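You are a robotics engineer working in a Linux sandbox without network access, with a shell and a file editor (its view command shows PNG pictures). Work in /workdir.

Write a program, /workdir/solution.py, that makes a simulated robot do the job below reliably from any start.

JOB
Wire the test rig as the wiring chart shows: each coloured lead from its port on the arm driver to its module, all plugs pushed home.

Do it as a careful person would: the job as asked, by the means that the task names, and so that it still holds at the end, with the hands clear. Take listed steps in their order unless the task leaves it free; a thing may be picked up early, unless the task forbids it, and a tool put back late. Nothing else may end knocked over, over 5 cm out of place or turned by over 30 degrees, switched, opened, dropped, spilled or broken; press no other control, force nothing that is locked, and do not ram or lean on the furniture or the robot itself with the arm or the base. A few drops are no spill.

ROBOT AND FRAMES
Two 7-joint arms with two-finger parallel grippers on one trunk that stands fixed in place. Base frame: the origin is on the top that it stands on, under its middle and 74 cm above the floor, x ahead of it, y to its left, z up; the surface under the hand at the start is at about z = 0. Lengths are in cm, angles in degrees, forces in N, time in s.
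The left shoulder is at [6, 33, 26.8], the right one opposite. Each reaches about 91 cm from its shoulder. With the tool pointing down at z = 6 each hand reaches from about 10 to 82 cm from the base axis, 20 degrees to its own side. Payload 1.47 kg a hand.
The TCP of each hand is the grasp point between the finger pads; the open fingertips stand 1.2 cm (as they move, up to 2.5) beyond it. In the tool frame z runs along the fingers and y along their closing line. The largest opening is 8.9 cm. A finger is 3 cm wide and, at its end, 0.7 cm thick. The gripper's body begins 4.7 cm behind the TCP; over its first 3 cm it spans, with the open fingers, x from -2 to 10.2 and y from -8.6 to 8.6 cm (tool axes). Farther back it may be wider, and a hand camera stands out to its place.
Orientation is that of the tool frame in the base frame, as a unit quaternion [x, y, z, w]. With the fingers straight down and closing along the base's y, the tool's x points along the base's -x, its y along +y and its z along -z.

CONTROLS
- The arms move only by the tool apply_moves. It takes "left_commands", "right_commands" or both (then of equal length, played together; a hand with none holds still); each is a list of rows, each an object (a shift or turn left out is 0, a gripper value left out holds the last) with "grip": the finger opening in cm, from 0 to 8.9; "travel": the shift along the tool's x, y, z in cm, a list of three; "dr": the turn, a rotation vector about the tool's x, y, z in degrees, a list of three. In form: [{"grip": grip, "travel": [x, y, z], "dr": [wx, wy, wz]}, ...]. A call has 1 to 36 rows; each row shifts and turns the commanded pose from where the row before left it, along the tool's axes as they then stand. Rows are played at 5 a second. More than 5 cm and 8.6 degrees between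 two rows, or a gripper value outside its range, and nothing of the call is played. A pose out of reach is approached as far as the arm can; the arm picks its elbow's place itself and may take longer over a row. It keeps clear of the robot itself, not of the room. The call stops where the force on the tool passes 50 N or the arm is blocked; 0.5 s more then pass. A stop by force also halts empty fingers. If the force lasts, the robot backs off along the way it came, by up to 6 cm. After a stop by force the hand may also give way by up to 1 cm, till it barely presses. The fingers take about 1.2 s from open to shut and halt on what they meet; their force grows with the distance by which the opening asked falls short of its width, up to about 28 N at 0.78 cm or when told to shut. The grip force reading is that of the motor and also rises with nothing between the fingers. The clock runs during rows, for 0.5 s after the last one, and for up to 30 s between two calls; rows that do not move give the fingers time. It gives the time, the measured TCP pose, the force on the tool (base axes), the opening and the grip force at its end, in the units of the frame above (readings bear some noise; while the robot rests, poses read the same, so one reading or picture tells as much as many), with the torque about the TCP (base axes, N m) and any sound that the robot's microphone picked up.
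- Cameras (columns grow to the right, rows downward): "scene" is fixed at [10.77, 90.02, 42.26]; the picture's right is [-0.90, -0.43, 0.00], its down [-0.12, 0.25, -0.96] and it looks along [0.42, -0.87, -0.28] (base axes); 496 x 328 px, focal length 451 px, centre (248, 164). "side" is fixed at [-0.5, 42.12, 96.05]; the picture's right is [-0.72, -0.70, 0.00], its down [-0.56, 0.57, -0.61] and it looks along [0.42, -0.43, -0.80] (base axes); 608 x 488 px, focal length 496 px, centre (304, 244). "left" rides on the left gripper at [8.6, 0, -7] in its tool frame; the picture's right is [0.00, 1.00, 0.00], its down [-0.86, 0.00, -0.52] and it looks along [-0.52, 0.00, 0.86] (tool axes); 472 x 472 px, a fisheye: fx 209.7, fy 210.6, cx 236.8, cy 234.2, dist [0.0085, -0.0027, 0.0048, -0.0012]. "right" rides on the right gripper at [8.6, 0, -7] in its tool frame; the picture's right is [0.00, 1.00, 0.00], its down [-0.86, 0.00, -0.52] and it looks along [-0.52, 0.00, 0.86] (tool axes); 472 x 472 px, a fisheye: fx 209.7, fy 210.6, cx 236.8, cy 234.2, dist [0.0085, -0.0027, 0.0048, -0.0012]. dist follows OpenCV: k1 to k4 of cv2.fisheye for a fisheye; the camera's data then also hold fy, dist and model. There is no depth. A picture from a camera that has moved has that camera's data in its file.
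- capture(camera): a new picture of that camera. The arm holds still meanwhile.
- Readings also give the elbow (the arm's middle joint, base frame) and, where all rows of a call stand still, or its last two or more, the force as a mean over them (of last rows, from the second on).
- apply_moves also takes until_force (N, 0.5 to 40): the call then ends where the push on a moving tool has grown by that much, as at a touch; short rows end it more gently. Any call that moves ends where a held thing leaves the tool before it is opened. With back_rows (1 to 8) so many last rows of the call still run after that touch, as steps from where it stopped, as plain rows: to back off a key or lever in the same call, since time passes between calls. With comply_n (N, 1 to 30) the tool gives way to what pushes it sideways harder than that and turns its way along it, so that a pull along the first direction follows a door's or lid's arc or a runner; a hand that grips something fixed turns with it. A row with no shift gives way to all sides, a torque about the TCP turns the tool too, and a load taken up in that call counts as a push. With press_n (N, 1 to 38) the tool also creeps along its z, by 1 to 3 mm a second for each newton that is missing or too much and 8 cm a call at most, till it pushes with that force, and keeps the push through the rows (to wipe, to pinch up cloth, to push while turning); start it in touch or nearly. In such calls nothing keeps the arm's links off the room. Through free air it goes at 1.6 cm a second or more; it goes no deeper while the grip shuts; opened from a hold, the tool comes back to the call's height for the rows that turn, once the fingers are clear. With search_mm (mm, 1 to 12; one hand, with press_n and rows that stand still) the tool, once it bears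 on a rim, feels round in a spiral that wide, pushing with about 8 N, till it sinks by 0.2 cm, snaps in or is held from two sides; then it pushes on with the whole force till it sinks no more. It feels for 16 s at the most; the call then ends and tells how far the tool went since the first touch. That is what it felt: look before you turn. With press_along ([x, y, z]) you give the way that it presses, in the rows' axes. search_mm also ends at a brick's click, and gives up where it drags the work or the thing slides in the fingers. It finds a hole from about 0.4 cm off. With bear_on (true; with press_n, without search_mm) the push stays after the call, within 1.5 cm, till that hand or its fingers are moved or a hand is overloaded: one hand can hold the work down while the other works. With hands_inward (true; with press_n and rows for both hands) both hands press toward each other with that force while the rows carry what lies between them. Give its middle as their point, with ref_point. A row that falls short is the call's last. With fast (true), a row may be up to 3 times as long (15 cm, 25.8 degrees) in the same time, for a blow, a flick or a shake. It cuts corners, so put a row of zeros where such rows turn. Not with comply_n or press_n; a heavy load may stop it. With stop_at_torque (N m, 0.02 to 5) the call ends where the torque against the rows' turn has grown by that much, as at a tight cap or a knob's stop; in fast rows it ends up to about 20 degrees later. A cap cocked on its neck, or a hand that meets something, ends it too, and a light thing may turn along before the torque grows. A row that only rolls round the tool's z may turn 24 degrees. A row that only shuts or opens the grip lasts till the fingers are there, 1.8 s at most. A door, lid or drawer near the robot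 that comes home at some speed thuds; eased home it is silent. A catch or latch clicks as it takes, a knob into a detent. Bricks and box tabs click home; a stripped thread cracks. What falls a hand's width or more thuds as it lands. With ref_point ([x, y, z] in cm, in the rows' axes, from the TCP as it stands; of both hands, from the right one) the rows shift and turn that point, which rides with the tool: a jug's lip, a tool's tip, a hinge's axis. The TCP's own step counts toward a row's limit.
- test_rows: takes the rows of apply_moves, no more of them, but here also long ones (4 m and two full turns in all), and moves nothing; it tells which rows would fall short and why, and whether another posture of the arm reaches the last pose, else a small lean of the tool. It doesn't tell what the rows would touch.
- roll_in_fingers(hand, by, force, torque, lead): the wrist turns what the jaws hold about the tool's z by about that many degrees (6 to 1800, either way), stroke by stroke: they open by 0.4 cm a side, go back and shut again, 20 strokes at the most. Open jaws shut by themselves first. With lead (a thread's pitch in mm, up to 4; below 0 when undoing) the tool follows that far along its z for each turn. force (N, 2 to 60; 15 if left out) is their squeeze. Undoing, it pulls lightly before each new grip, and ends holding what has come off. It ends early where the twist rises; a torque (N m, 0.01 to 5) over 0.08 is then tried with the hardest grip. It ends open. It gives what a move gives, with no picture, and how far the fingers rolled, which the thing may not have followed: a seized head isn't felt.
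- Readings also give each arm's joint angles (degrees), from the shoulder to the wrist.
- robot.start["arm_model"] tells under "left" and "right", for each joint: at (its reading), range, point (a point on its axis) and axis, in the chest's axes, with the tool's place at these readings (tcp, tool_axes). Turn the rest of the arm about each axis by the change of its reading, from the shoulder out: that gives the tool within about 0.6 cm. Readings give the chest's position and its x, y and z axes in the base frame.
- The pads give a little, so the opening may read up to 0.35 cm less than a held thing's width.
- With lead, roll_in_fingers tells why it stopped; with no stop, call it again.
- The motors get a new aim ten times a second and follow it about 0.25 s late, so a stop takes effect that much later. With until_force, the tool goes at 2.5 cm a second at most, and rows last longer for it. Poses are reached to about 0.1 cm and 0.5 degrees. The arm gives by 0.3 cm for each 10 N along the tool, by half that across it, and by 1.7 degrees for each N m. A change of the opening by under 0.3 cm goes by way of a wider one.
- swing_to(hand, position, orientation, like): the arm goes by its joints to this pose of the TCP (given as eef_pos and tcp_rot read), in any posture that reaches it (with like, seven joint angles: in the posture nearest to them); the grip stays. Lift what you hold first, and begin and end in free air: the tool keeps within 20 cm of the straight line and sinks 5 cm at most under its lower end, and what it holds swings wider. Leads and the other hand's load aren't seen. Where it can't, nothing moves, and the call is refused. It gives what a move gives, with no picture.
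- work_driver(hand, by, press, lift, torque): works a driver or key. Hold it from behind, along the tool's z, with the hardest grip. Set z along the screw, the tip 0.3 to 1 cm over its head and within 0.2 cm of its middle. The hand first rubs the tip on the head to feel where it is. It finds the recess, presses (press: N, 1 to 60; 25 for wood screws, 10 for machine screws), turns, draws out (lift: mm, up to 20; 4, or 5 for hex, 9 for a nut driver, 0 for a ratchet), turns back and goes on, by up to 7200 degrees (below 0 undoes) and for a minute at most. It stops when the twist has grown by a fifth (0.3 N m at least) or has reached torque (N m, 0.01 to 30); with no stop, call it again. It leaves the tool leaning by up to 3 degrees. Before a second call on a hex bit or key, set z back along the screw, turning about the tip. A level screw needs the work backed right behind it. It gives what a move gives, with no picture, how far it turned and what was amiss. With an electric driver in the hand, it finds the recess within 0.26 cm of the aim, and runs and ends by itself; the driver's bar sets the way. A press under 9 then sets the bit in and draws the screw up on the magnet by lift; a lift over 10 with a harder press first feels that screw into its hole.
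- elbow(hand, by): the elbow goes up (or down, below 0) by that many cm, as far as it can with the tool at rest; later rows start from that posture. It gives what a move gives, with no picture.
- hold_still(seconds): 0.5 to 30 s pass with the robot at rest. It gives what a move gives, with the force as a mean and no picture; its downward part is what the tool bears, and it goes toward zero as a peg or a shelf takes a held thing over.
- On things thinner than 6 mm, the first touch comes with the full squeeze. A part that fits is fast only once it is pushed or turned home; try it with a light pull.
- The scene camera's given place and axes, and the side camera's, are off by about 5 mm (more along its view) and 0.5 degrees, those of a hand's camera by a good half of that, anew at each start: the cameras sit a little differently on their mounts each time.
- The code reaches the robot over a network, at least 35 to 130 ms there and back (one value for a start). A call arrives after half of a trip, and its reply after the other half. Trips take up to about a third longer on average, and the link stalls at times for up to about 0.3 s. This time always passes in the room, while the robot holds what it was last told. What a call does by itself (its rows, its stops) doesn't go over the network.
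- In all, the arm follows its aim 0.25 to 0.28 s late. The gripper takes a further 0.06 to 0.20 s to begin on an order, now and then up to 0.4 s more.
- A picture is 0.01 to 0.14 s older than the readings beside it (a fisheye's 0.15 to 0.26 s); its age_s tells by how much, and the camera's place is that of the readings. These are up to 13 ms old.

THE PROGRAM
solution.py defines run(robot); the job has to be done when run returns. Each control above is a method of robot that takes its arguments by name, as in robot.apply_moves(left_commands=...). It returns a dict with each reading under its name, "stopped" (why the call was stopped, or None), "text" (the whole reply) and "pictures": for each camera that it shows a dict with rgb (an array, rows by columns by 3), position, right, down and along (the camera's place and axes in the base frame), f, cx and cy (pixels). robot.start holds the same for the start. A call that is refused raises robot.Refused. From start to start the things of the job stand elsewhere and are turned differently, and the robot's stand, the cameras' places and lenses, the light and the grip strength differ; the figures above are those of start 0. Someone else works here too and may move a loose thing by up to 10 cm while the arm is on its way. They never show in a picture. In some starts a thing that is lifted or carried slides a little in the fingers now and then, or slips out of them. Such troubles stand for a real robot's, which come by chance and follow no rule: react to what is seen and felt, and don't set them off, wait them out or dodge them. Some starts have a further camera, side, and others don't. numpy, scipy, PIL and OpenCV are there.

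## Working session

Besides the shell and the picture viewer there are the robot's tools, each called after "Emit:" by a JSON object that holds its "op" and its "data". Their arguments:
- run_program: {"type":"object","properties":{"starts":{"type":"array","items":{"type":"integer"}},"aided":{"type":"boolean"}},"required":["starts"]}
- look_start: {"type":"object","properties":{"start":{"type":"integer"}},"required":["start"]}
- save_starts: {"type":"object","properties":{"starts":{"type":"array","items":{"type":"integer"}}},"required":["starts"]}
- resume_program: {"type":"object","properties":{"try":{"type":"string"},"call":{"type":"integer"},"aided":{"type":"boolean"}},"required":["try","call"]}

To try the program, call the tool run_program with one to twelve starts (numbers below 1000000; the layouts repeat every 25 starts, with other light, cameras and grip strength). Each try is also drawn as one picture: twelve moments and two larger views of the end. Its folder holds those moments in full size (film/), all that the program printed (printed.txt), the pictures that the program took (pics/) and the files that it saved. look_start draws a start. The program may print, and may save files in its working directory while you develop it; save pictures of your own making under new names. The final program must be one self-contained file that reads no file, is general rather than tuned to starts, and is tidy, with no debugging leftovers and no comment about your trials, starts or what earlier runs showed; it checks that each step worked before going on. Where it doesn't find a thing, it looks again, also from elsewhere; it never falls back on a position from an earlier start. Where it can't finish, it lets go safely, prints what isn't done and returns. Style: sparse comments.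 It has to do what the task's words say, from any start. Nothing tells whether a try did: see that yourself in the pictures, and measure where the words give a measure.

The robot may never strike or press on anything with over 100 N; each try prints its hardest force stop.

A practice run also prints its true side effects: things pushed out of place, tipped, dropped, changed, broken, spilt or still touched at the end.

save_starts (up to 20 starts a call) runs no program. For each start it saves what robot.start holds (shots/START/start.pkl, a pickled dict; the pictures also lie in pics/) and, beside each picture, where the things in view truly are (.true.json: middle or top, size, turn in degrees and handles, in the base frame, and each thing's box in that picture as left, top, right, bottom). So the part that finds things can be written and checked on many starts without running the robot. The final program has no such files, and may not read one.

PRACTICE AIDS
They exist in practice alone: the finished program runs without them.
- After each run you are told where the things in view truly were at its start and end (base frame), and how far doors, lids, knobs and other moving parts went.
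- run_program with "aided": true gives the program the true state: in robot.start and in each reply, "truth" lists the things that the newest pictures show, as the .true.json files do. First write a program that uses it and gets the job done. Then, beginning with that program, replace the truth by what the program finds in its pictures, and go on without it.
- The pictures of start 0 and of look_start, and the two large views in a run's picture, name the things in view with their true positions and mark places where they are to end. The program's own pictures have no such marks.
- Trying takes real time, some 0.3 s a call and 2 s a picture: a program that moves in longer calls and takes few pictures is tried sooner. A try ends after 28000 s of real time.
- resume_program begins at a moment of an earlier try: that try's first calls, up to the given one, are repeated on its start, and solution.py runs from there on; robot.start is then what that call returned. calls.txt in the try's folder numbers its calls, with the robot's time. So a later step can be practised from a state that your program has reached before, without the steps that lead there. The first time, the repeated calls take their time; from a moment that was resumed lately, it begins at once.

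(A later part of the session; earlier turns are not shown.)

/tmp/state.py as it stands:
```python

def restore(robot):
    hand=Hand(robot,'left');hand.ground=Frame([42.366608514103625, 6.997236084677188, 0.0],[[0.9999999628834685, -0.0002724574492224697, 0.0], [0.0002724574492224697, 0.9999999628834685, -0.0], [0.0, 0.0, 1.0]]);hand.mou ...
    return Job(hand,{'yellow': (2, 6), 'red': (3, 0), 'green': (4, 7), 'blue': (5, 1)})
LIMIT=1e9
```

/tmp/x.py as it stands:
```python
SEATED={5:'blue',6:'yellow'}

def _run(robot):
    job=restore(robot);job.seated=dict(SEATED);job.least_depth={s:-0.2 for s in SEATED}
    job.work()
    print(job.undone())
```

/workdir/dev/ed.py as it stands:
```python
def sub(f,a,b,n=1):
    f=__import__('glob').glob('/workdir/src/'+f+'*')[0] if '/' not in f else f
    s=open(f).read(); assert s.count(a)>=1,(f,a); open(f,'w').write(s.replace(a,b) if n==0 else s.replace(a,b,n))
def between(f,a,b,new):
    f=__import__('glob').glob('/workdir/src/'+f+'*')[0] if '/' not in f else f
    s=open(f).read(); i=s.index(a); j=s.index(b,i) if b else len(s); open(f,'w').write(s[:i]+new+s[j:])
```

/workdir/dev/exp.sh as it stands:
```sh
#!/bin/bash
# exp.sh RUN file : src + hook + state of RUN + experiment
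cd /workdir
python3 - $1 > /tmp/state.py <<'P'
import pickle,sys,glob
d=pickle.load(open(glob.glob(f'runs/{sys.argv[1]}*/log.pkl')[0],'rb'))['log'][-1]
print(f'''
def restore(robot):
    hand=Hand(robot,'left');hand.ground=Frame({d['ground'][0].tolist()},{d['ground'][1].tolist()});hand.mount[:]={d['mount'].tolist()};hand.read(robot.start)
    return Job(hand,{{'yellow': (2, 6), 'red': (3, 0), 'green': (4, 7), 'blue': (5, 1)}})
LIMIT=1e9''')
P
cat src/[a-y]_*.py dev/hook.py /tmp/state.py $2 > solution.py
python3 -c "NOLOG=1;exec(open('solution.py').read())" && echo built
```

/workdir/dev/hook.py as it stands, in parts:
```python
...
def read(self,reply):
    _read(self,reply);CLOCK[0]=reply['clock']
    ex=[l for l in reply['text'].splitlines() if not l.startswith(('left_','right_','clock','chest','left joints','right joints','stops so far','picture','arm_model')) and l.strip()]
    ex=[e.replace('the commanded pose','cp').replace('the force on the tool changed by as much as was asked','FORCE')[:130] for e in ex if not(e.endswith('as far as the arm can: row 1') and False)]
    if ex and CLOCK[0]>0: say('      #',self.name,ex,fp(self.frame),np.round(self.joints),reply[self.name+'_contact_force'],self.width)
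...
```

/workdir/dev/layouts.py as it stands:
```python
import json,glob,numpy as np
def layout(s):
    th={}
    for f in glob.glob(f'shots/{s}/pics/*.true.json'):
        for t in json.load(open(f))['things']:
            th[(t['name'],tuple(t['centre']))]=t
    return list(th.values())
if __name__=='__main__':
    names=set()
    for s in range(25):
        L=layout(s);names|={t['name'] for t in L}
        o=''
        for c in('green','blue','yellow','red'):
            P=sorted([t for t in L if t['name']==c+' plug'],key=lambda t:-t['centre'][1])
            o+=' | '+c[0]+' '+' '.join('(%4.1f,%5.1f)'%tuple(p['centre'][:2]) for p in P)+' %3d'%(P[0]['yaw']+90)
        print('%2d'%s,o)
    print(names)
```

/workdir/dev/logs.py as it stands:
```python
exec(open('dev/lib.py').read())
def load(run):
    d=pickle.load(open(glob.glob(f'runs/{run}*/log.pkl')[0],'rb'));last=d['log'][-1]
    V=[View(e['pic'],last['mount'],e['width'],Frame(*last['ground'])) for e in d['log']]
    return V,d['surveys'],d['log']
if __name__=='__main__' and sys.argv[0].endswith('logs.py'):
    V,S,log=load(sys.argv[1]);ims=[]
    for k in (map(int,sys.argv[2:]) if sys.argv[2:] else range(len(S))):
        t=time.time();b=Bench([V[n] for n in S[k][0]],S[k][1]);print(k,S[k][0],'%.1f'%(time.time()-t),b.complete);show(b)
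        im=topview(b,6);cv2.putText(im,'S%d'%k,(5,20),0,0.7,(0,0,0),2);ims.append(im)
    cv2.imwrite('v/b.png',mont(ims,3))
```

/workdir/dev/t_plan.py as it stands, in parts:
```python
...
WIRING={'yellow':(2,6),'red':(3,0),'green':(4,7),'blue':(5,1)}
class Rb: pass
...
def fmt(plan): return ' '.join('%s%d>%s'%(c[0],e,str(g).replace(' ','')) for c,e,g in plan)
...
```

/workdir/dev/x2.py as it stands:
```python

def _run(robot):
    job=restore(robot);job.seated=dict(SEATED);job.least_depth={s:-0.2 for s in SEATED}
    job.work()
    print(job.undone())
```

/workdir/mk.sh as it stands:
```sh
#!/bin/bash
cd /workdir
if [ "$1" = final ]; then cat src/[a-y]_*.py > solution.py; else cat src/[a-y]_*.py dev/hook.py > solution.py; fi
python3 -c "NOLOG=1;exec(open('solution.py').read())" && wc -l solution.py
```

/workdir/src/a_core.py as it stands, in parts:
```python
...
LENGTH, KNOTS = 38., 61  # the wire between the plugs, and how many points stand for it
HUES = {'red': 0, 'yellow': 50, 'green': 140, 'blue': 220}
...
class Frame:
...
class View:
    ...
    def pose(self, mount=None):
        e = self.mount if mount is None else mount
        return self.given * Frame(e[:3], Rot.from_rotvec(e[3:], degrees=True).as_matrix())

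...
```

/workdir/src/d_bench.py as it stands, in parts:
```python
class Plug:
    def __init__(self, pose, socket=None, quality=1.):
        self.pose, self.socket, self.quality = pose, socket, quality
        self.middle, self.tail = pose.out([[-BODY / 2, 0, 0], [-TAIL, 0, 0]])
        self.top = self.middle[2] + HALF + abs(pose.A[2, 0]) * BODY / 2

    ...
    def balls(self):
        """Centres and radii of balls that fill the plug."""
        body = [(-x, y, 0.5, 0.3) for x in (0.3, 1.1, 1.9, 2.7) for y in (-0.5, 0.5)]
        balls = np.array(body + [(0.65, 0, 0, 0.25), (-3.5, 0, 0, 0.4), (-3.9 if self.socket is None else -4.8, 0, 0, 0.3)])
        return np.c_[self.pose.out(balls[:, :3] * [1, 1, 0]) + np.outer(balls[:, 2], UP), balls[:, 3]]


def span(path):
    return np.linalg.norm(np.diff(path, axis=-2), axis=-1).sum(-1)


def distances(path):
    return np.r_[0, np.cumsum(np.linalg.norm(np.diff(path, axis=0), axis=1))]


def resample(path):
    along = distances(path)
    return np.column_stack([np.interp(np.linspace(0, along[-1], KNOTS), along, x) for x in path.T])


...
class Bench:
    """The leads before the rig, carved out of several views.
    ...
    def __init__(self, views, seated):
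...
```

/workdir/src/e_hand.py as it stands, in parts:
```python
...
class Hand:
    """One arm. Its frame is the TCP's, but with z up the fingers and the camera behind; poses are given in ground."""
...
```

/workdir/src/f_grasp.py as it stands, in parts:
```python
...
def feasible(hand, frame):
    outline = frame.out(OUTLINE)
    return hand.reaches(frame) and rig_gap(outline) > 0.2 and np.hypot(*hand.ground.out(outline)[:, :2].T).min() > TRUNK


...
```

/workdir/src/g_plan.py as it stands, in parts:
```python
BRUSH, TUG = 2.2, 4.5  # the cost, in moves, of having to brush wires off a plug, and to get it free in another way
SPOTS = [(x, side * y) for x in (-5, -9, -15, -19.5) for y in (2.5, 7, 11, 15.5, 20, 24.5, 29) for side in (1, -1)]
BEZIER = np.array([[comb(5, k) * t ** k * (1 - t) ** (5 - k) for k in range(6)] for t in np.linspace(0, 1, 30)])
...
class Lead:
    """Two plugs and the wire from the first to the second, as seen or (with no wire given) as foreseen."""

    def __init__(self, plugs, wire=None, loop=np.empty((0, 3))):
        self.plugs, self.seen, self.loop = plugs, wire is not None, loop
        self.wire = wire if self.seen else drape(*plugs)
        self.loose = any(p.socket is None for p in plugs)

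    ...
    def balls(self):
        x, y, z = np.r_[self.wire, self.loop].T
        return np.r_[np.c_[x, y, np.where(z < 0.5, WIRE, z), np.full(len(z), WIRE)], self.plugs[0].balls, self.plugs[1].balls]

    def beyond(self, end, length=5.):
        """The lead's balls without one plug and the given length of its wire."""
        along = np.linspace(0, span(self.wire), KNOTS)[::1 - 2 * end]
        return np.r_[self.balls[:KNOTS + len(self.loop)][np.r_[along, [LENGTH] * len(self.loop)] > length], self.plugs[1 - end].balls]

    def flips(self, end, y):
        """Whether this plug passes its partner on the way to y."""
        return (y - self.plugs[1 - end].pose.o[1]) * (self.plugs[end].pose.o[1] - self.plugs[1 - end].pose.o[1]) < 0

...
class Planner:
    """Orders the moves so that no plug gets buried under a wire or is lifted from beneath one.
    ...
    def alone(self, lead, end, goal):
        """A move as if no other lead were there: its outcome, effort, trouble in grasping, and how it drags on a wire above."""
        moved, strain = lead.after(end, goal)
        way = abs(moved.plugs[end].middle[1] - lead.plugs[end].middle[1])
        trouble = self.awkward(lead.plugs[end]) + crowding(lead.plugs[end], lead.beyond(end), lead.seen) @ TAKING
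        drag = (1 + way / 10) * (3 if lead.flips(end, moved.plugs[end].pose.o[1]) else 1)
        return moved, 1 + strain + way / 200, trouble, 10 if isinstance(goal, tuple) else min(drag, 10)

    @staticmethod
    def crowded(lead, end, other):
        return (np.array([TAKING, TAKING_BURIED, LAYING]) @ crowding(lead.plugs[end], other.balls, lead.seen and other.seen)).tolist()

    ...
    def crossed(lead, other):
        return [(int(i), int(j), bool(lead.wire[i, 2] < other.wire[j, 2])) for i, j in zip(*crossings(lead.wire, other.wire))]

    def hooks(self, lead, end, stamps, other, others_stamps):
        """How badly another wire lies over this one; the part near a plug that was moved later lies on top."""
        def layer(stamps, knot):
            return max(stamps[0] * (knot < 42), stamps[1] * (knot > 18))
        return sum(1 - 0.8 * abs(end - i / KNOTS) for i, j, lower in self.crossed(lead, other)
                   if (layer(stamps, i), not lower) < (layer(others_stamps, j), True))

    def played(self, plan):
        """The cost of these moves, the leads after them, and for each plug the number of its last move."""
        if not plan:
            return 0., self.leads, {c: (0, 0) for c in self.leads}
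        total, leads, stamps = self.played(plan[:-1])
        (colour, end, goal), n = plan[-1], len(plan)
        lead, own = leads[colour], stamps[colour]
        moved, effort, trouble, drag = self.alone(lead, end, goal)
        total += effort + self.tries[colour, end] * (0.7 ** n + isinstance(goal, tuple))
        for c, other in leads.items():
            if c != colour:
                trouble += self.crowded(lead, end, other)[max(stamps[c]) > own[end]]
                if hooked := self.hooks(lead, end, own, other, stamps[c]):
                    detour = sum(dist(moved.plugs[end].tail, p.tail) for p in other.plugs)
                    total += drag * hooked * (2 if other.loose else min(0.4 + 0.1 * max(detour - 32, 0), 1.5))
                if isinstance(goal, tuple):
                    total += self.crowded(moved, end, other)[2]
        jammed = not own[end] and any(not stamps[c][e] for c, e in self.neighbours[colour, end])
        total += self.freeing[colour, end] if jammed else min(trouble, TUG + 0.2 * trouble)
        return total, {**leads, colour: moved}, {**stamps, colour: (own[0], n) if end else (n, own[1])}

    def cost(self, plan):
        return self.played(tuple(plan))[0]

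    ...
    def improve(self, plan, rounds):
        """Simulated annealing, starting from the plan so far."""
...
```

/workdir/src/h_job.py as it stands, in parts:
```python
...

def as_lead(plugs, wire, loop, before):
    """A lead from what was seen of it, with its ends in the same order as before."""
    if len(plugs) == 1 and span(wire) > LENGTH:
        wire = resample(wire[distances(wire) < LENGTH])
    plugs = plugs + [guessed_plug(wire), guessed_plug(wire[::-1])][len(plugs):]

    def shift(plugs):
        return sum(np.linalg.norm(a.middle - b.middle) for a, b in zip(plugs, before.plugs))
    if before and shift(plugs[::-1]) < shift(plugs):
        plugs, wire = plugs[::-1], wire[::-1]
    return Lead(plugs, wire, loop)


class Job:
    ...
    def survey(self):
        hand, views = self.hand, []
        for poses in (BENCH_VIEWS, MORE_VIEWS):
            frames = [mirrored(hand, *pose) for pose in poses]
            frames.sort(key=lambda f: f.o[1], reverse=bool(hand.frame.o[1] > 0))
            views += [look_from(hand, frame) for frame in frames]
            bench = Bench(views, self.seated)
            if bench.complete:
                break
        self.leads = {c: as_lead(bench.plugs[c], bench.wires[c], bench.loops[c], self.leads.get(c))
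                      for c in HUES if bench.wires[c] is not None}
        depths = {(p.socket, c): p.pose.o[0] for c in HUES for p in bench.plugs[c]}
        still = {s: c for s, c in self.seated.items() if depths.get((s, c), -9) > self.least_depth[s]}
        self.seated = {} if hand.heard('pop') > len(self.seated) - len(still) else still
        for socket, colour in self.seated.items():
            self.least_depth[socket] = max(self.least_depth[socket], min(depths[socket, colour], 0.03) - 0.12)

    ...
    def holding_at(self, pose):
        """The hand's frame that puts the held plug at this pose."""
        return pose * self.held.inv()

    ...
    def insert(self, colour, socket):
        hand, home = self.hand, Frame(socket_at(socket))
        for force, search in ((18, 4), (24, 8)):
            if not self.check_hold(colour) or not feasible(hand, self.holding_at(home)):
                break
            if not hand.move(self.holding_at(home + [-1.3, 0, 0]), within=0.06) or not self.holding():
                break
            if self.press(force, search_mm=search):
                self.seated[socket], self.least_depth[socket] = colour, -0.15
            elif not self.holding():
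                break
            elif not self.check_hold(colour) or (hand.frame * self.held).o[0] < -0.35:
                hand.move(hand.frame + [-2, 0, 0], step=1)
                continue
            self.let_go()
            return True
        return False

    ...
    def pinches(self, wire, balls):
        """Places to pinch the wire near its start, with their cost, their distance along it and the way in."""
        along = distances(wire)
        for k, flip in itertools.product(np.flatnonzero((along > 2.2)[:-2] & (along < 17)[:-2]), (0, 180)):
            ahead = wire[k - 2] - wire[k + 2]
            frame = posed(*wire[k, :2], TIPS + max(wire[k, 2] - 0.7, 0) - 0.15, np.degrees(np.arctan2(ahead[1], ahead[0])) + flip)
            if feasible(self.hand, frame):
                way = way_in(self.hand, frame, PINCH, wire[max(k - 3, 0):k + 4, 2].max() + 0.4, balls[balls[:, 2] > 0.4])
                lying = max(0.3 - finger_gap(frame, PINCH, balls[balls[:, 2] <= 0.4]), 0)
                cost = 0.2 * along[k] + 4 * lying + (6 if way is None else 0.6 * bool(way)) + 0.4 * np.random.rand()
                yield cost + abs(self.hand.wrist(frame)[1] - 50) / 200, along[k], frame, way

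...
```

View /workdir/v/b.png

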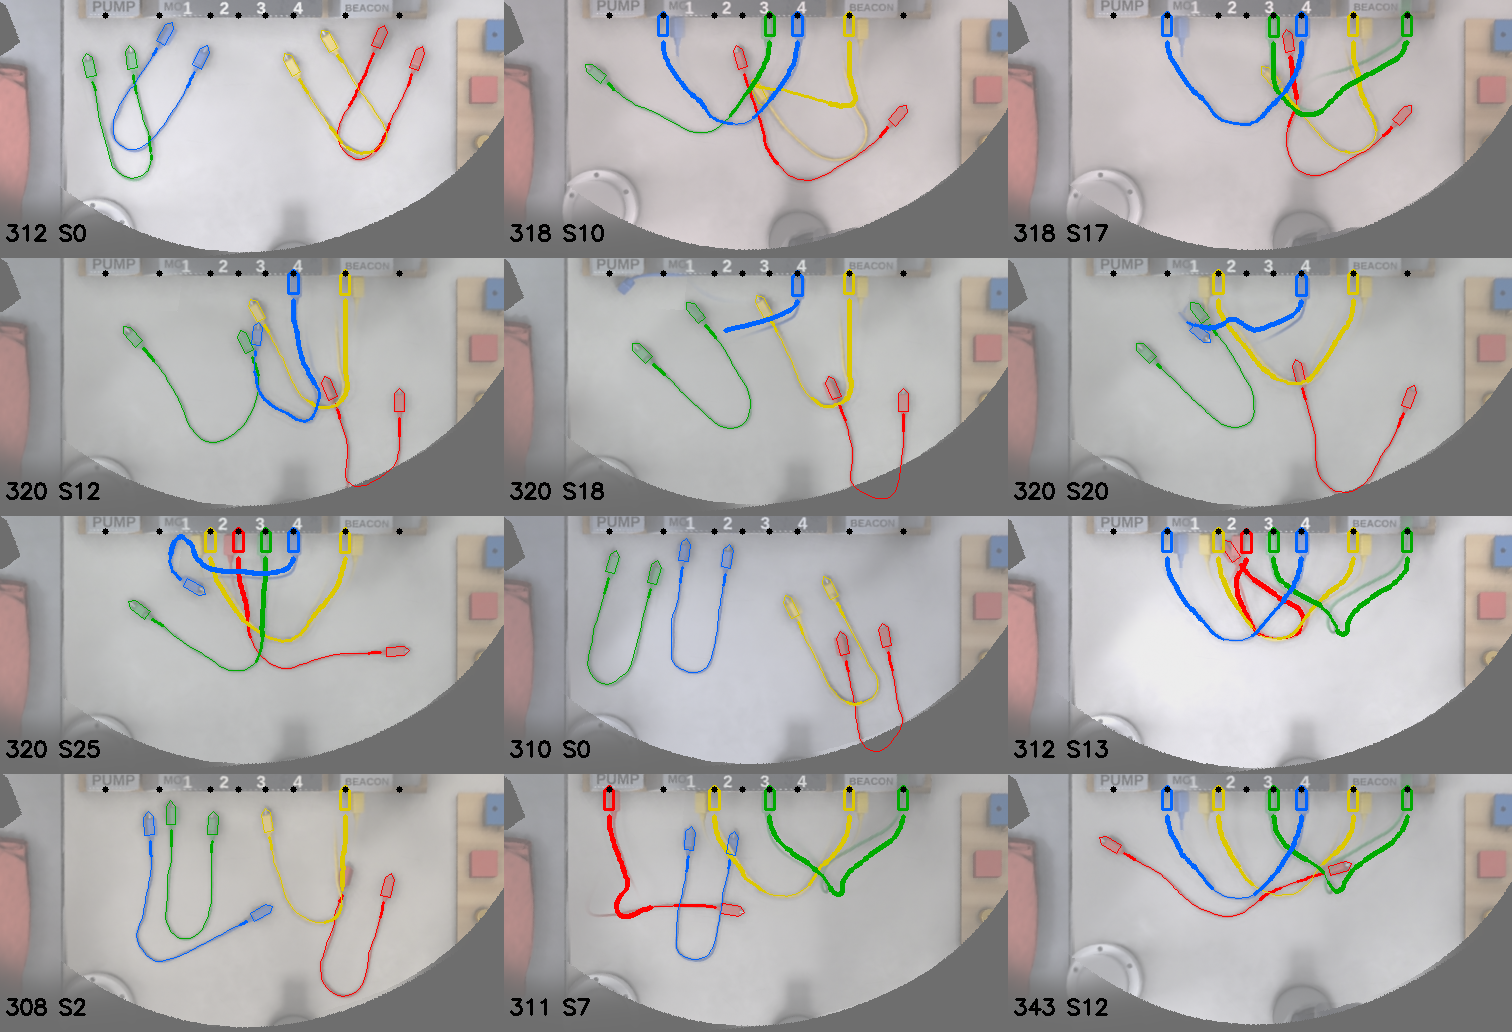

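```bash
cd /workdir && cat > /tmp/e5.py <<'E'
exec(open('dev/ed.py').read())
sub('g',"""    def __init__(self, plugs, wire=None, loop=np.empty((0, 3))):
        self.plugs, self.seen, self.loop = plugs, wire is not None, loop
""","""    def __init__(self, plugs, wire=None):
        self.plugs, self.seen = plugs, wire is not None
""")
sub('g',"x, y, z = np.r_[self.wire, self.loop].T","x, y, z = self.wire.T")
sub('g',"""        return np.r_[self.balls[:KNOTS + len(self.loop)][np.r_[along, [LENGTH] * len(self.loop)] > length], self.plugs[1 - end].balls]""",
"""        return np.r_[self.balls[:KNOTS][along > length], self.plugs[1 - end].balls]""")
sub('g',"""SPOTS = [(x, side * y) for x in (-5, -9, -15, -19.5) for y in (2.5, 7, 11, 15.5, 20, 24.5, 29) for side in (1, -1)]""",
"""SPOTS = [(x, side * y) for x in (-5, -9, -15, -19.5) for y in (2.5, 7, 11, 15.5, 20, 24.5, 29) for side in (1, -1) if x < -5 or y > 7]""")
sub('g',"""        drag = (1 + way / 10) * (3 if lead.flips(end, moved.plugs[end].pose.o[1]) else 1)
        return moved, 1 + strain + way / 200, trouble, 10 if isinstance(goal, tuple) else min(drag, 10)
""","""        drag = (1 + way / 10) * (2 if lead.flips(end, moved.plugs[end].pose.o[1]) else 1) + 3 * isinstance(goal, tuple)
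        return moved, 1 + strain + way / 200, trouble, min(drag, 10)
""")
between('g',"    def played(","    def cost(",'''    def played(self, plan):
        """The cost of these moves, the leads after them, each plug's last move, and the pairs of leads hooked together."""
        if not plan:
            return 0., self.leads, {c: (0, 0) for c in self.leads}, {}
        total, leads, stamps, links = self.played(plan[:-1])
        (colour, end, goal), n = plan[-1], len(plan)
        lead, own = leads[colour], stamps[colour]
        moved, effort, trouble, drag = self.alone(lead, end, goal)
        total += effort + self.tries[colour, end] * (0.7 ** n + isinstance(goal, tuple))
        for c, other in leads.items():
            if c != colour:
                trouble += self.crowded(lead, end, other)[max(stamps[c]) > own[end]]
                if hooked := max(self.hooks(lead, end, own, other, stamps[c]), links.get((colour, end, c), 0)):
                    links = {**links, (colour, end, c): hooked}
                    detour = sum(dist(moved.plugs[end].tail, p.tail) for p in other.plugs)
                    total += drag * hooked * (2 if other.loose else min(0.4 + 0.1 * max(detour - 32, 0), 1.5))
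                if isinstance(goal, tuple):
                    total += self.crowded(moved, end, other)[2]
        jammed = not own[end] and any(not stamps[c][e] for c, e in self.neighbours[colour, end])
        total += self.freeing[colour, end] if jammed else min(trouble, TUG + 0.2 * trouble)
        return total, {**leads, colour: moved}, {**stamps, colour: (own[0], n) if end else (n, own[1])}, links

''')
sub('h',"""def as_lead(plugs, wire, loop, before):
    \"\"\"A lead from what was seen of it, with its ends in the same order as before.\"\"\"
    if len(plugs) == 1 and span(wire) > LENGTH:
        wire = resample(wire[distances(wire) < LENGTH])
""","""def as_lead(plugs, wire, before):
    \"\"\"A lead from what was seen of it, with its ends in the same order as before.\"\"\"
""")
sub('h',"return Lead(plugs, wire, loop)","return Lead(plugs, wire)")
sub('h',"""        self.leads = {c: as_lead(bench.plugs[c], bench.wires[c], bench.loops[c], self.leads.get(c))
                      for c in HUES if bench.wires[c] is not None}
""","""        self.leads = {c: as_lead(bench.plugs[c], wire, self.leads.get(c)) for c, wire in bench.wires.items() if wire is not None}
""")
sub('h',"not feasible(hand, self.holding_at(home)):","not feasible(hand, self.holding_at(home + [-0.35, 0, 0])):")
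sub('h',"(along < 17)[:-2]","(along < 24)[:-2]")
E
python3 /tmp/e5.py; cat > dev/replan.py <<'E'
exec(open('dev/t_plan.py').read());exec(open('dev/logs.py').read().split("if __name__")[0].split('\n',1)[1])
def state(run,k):
    V,S,log=load(run);b=Bench([V[n] for n in S[k][0]],S[k][1])
    rb=Rb();rb.start=pickle.load(open('shots/0/start.pkl','rb'));h=Hand(rb,'left');h.ground=Frame(*log[-1]['ground'])
    leads={c:as_lead(b.plugs[c],w,None) for c,w in b.wires.items()}
    for c,l in leads.items():
        if l.plugs[0].middle[1]<l.plugs[1].middle[1]: leads[c]=Lead(l.plugs[::-1],l.wire[::-1])
    home={p.socket:c for c in HUES for p in b.plugs[c] if p.socket is not None}
    return h,leads,home,b
if __name__=='__main__' and sys.argv[0].endswith('replan.py'):
  for a in sys.argv[1:]:
    run,k=a.rsplit('_',1);h,leads,home,b=state(run,int(k))
    P=Planner(h,leads,WIRING,home,Counter());plan=P.improve([],6)
    cs=np.diff([0]+[P.cost(plan[:n+1]) for n in range(len(plan))])
    print(a,'%.1f'%cs.sum(),' '.join('%s:%.1f'%(fmt([m]),c) for m,c in zip(plan,cs)))
    print('    ',{(c[0],d[0]):[(i,int(lo)) for i,j,lo in P.crossed(leads[c],leads[d])] for c,d in itertools.combinations(leads,2) if P.crossed(leads[c],leads[d])})
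E
python3 dev/replan.py 022_start312_{0,1,2,3,5,6,7,8} 022_start343_{7,8}
```

```text
022_start312_0 23.8 g1>(-19.5,-11):4.4 y1>6:6.6 y0>2:1.1 b1>5:2.5 b0>1:1.0 g0>4:1.1 r0>3:1.6 r1>0:3.8 g1>7:1.7
     {('r', 'y'): [(10, 0), (23, 1), (39, 0), (43, 0)], ('g', 'b'): [(41, 0), (57, 0)]}
022_start312_1 25.5 g1>(-19.5,2.5):1.4 g0>(-19.5,11):1.4 b0>1:1.3 b1>5:2.9 r0>3:6.7 r1>0:3.8 y1>6:2.3 g1>4:1.1 g0>7:4.7
     {('r', 'y'): [(9, 0), (19, 1)], ('g', 'b'): [(41, 0), (58, 0)]}
022_start312_2 21.9 r0>(-9,-2.5):3.6 g1>4:1.5 g0>7:3.9 b0>1:1.3 b1>5:2.9 r1>0:5.5 r0>3:3.2
     {('r', 'y'): [(15, 0), (23, 1)], ('g', 'b'): [(41, 0), (58, 0)]}
022_start312_3 17.4 b0>1:1.3 b1>5:2.8 r0>3:2.9 r1>0:3.9 g0>(-19.5,15.5):1.8 g1>(-19.5,-15.5):2.1 g0>4:1.1 g1>7:1.6
     {('r', 'y'): [(15, 0), (18, 0), (19, 0), (22, 1)]}
022_start312_5 13.2 g0>(-19.5,15.5):1.4 r0>3:3.0 r1>0:3.9 g1>(-19.5,-15.5):1.9 g0>4:1.5 g1>7:1.6
     {('r', 'y'): [(15, 0), (21, 1)], ('y', 'b'): [(22, 1)]}
022_start312_6 19.4 r1>0:12.2 g0>(-19.5,15.5):1.7 g1>4:1.1 g0>7:4.4
     {('r', 'y'): [(26, 1)], ('r', 'b'): [(16, 0)], ('y', 'b'): [(22, 1)]}
022_start312_7 18.4 r1>0:12.2 g1>4:1.3 g0>7:4.9
     {('r', 'y'): [(26, 1)], ('r', 'b'): [(16, 0)], ('y', 'b'): [(22, 1)]}
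022_start312_8 17.5 r1>0:11.2 g1>4:1.3 g0>7:4.9
     {('r', 'y'): [(23, 1)], ('r', 'b'): [(16, 0)], ('y', 'b'): [(22, 1)]}
022_start343_7 17.3 g0>7:12.0 r0>(-9,20):3.0 r1>3:1.2 r0>0:1.0
     {('y', 'g'): [(20, 1)], ('y', 'b'): [(23, 1)], ('g', 'b'): [(36, 1)]}
022_start343_8 20.0 g0>7:12.2 r0>3:3.2 r1>0:4.6
     {('y', 'g'): [(18, 1)], ('y', 'b'): [(23, 1)], ('g', 'b'): [(34, 1)]}
```

```bash
cd /workdir && awk '$2>376 && $2<382' runs/022_start312/calls.txt; sed "s/SEATED/{2:'yellow',6:'yellow',1:'blue',5:'blue',3:'red'}/g" dev/x2.py > /tmp/x.py; echo "LIMIT=900" >> /tmp/x.py; dev/exp.sh 022_start312 /tmp/x.py
```

```text
217 377.0 s apply_moves
218 378.0 s apply_moves
219 380.3 s apply_moves
220 381.4 s hold_still
221 381.4 s capture
built
```

Emit:
{"op": "resume_program", "data": {"try": "022_start312", "call": 218}}

```text
start 312: the program ran to its end; ended at 526 s after 98 calls; force stops 0; side effects: none; picture: runs/023_start312/film.png
truly, at the start (base frame, cm): yellow lead middle [26.7, -9.0, 0.4]; yellow plug middle [34.5, 0.4, 0.8], turned -61.0 degrees; yellow plug middle [38.5, -5.7, 0.8], turned -57.0 degrees; red lead middle [26.5, -12.6, 0.5]; red plug middle [38.9, -14.2, 0.8], turned -112.0 degrees; red plug middle [35.4, -20.5, 0.8], turned -111.0 degrees; green lead middle [23.5, 28.2, 0.4]; green plug middle [34.2, 34.1, 0.8], turned -78.0 degrees; green plug middle [35.5, 27.2, 0.8], turned -82.0 degrees; blue lead middle [27.7, 24.6, 0.3]; blue plug middle [39.6, 21.5, 0.8], turned -122.0 degrees; blue plug middle [35.6, 15.5, 0.8], turned -117.0 degrees; folded red t-shirt middle [24.0, 53.8, 3.1], turned -89.0 degrees
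truly, at the end (base frame, cm): yellow lead middle [31.7, 5.2, 2.0]; yellow plug middle [41.0, 13.9, 4.0], turned -90.0 degrees; yellow plug middle [40.9, -8.4, 4.0], turned -91.0 degrees; red lead middle [31.8, 17.4, 2.6]; red plug middle [41.0, 9.3, 4.0], turned -90.0 degrees; red plug middle [40.9, 31.4, 4.0], turned -87.0 degrees; green lead middle [31.7, -6.3, 3.0]; green plug middle [41.0, -17.5, 4.0], turned -90.0 degrees; green plug middle [40.9, 4.7, 4.1], turned -90.0 degrees; blue lead middle [31.2, 13.0, 1.9]; blue plug middle [40.9, 22.5, 4.0], turned -90.0 degrees; blue plug middle [40.9, 0.2, 4.0], turned -91.0 degrees; folded red t-shirt middle [24.0, 53.8, 3.1], turned -89.0 degrees; folded red t-shirt middle [24.3, 54.2, 1.0], turned -91.0 degrees; relay middle [30.0, -44.0, 2.4], turned -90.0 degrees; vacuum pump middle [30.0, -37.8, 3.8], turned -90.0 degrees
[]
```

```bash
cd /workdir && grep -n -B8 -A3 "passed its limit" runs/022_start312/log.txt | cut -c1-330; ls runs/022_start312 runs/022_start312/film | head -30; cat dev/takes.py
```

```text
316-1229/1125.8 push_home True hand (-2.42 15.50 12.09 y0 p-0.6) [  29  -12  -12  148   -3   44 -160] w=2.41 
317-1232/1128.8 fit_plug   #124 (-0.01 -2.30 4.00 y-0 p0.0) d=(-0.03 0.00 0.00 y-0 p0.0)[0.96]
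318-1235/1134.2 take True hand (-2.40 -2.31 6.15 y0 p-0.1) [  39   11    1  134   -1   35 -140] w=1.60 plug (-0.01 -2.29 4.00 y0 p0.0)
319-1237/1135.5 press 0 hand (-2.30 -2.29 6.19 y-0 p-1.4) [  38   12    1  132    0   37 -141] w=1.60 plug (0.04 -2.27 3.99 y-0 p-1.3)
320-1239/1138.8 push_home True hand (-2.38 -2.27 12.24 y-0 p-1.4) [  37    4    2  130    1   46 -142] w=2.41 
321-1242/1142.5 fit_plug   #125 (0.09 -24.49 4.00 y-0 p0.0) d=(0.03 0.01 0.00 y-0 p0.0)[0.97]
322-1244/1146.9 take True hand (-2.31 -24.43 6.17 y-0 p0.2) [  50   38    7   92   -5   50 -121] w=1.60 plug (0.09 -24.46 4.00 y-0 p-0.0)
323-1246/1148.3 press 0 hand (-2.26 -24.48 6.19 y-0 p-0.9) [  50   39    7   91   -5   52 -122] w=1.60 plug (0.10 -24.48 3.97 y-0 p-1.1)
324:1247/1151.2       # left ['stopped in row 2 (left hand): the force on the tool passed its limit at 50 N (the readings are from after the stop); cp is now the'] (-1.47 -24.44 8.28 y-0 p-0.1) [  49.   37.    7.   90.   -5.   53. -122.] [-0.4, 0.7, 0.4] 2.41
325-1247/1151.2 push_home True hand (-1.47 -24.44 8.28 y-0 p-0.1) [  49   37    7   90   -5   53 -122] w=2.41 
326-1250/1153.6 fit_plug   #126 (0.05 -15.51 4.00 y-2 p0.0) d=(0.04 -0.01 0.00 y-2 p0.0)[0.96]
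327-1253/1158.2 take True hand (-2.26 -15.40 5.94 y-1 p-0.0) [  43   26    8  112   -6   42 -127] w=1.61 plug (0.06 -15.44 4.00 y-1 p0.0)
runs/022_start312:
calls.txt
film
film.png
log.pkl
log.txt
pics
printed.txt
solution.py

runs/022_start312/film:
00_0s.png
01_81s.png
02_130s.png
03_208s.png
04_303s.png
05_475s.png
06_677s.png
07_995s.png
08_1163s.png
09_1438s.png
10_1684s.png
11_2010s.png
exec(open('dev/logs.py').read().split("if __name__")[0])
V,S,log=load(sys.argv[1]);ims=[]
for n in map(int,sys.argv[2:]):
    im=cv2.resize(V[n].rgb[120:380,106:366,::-1],None,fx=1.45,fy=1.45,interpolation=cv2.INTER_CUBIC);cv2.putText(im,'#%d'%n,(5,20),0,0.7,(0,0,255),2);ims.append(im)
cv2.imwrite('v/t.png',mont(ims,4))
```

```bash
cd /workdir && python3 - <<'E'
import glob,re,numpy as np
d=[]
for f in sorted(glob.glob('runs/02[1-3]*/log.txt')):
    last=None
    for l in open(f):
        m=re.search(r'(press \d|insert True|push_home True) hand \((\S+) (\S+) (\S+)',l)
        if m:
            p=np.array([float(m[i]) for i in (2,3,4)])
            if m[1].startswith('press'): last=p
            elif last is not None: d.append((*(p-last),*last));last=None
d=np.array(d);print(len(d),np.percentile(d[:,0],[0,5,50,95,99,100]).round(2),np.percentile(d[:,3],[0,5,50,95,100]).round(2))
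print(d[np.argsort(-abs(d[:,0]))[:5]].round(2))
E
```

```text
109 [-0.25 -0.16 -0.02  0.14  0.23  0.79] [-3.76 -2.98 -1.85 -1.67 -1.54]
[[ 7.900e-01  4.000e-02  2.090e+00 -2.260e+00 -2.448e+01  6.190e+00]
 [-2.500e-01 -7.000e-02  5.890e+00 -1.790e+00  6.860e+00  6.110e+00]
 [ 2.300e-01  3.000e-02  5.940e+00 -1.970e+00  1.545e+01  6.050e+00]
 [-2.000e-01  2.000e-02  5.850e+00 -1.930e+00 -2.360e+00  6.120e+00]
 [-2.000e-01 -6.000e-02  5.720e+00 -1.820e+00  6.900e+00  6.340e+00]]
```

```bash
cd /workdir && ./mk.sh
```

```text
1480 solution.py
```

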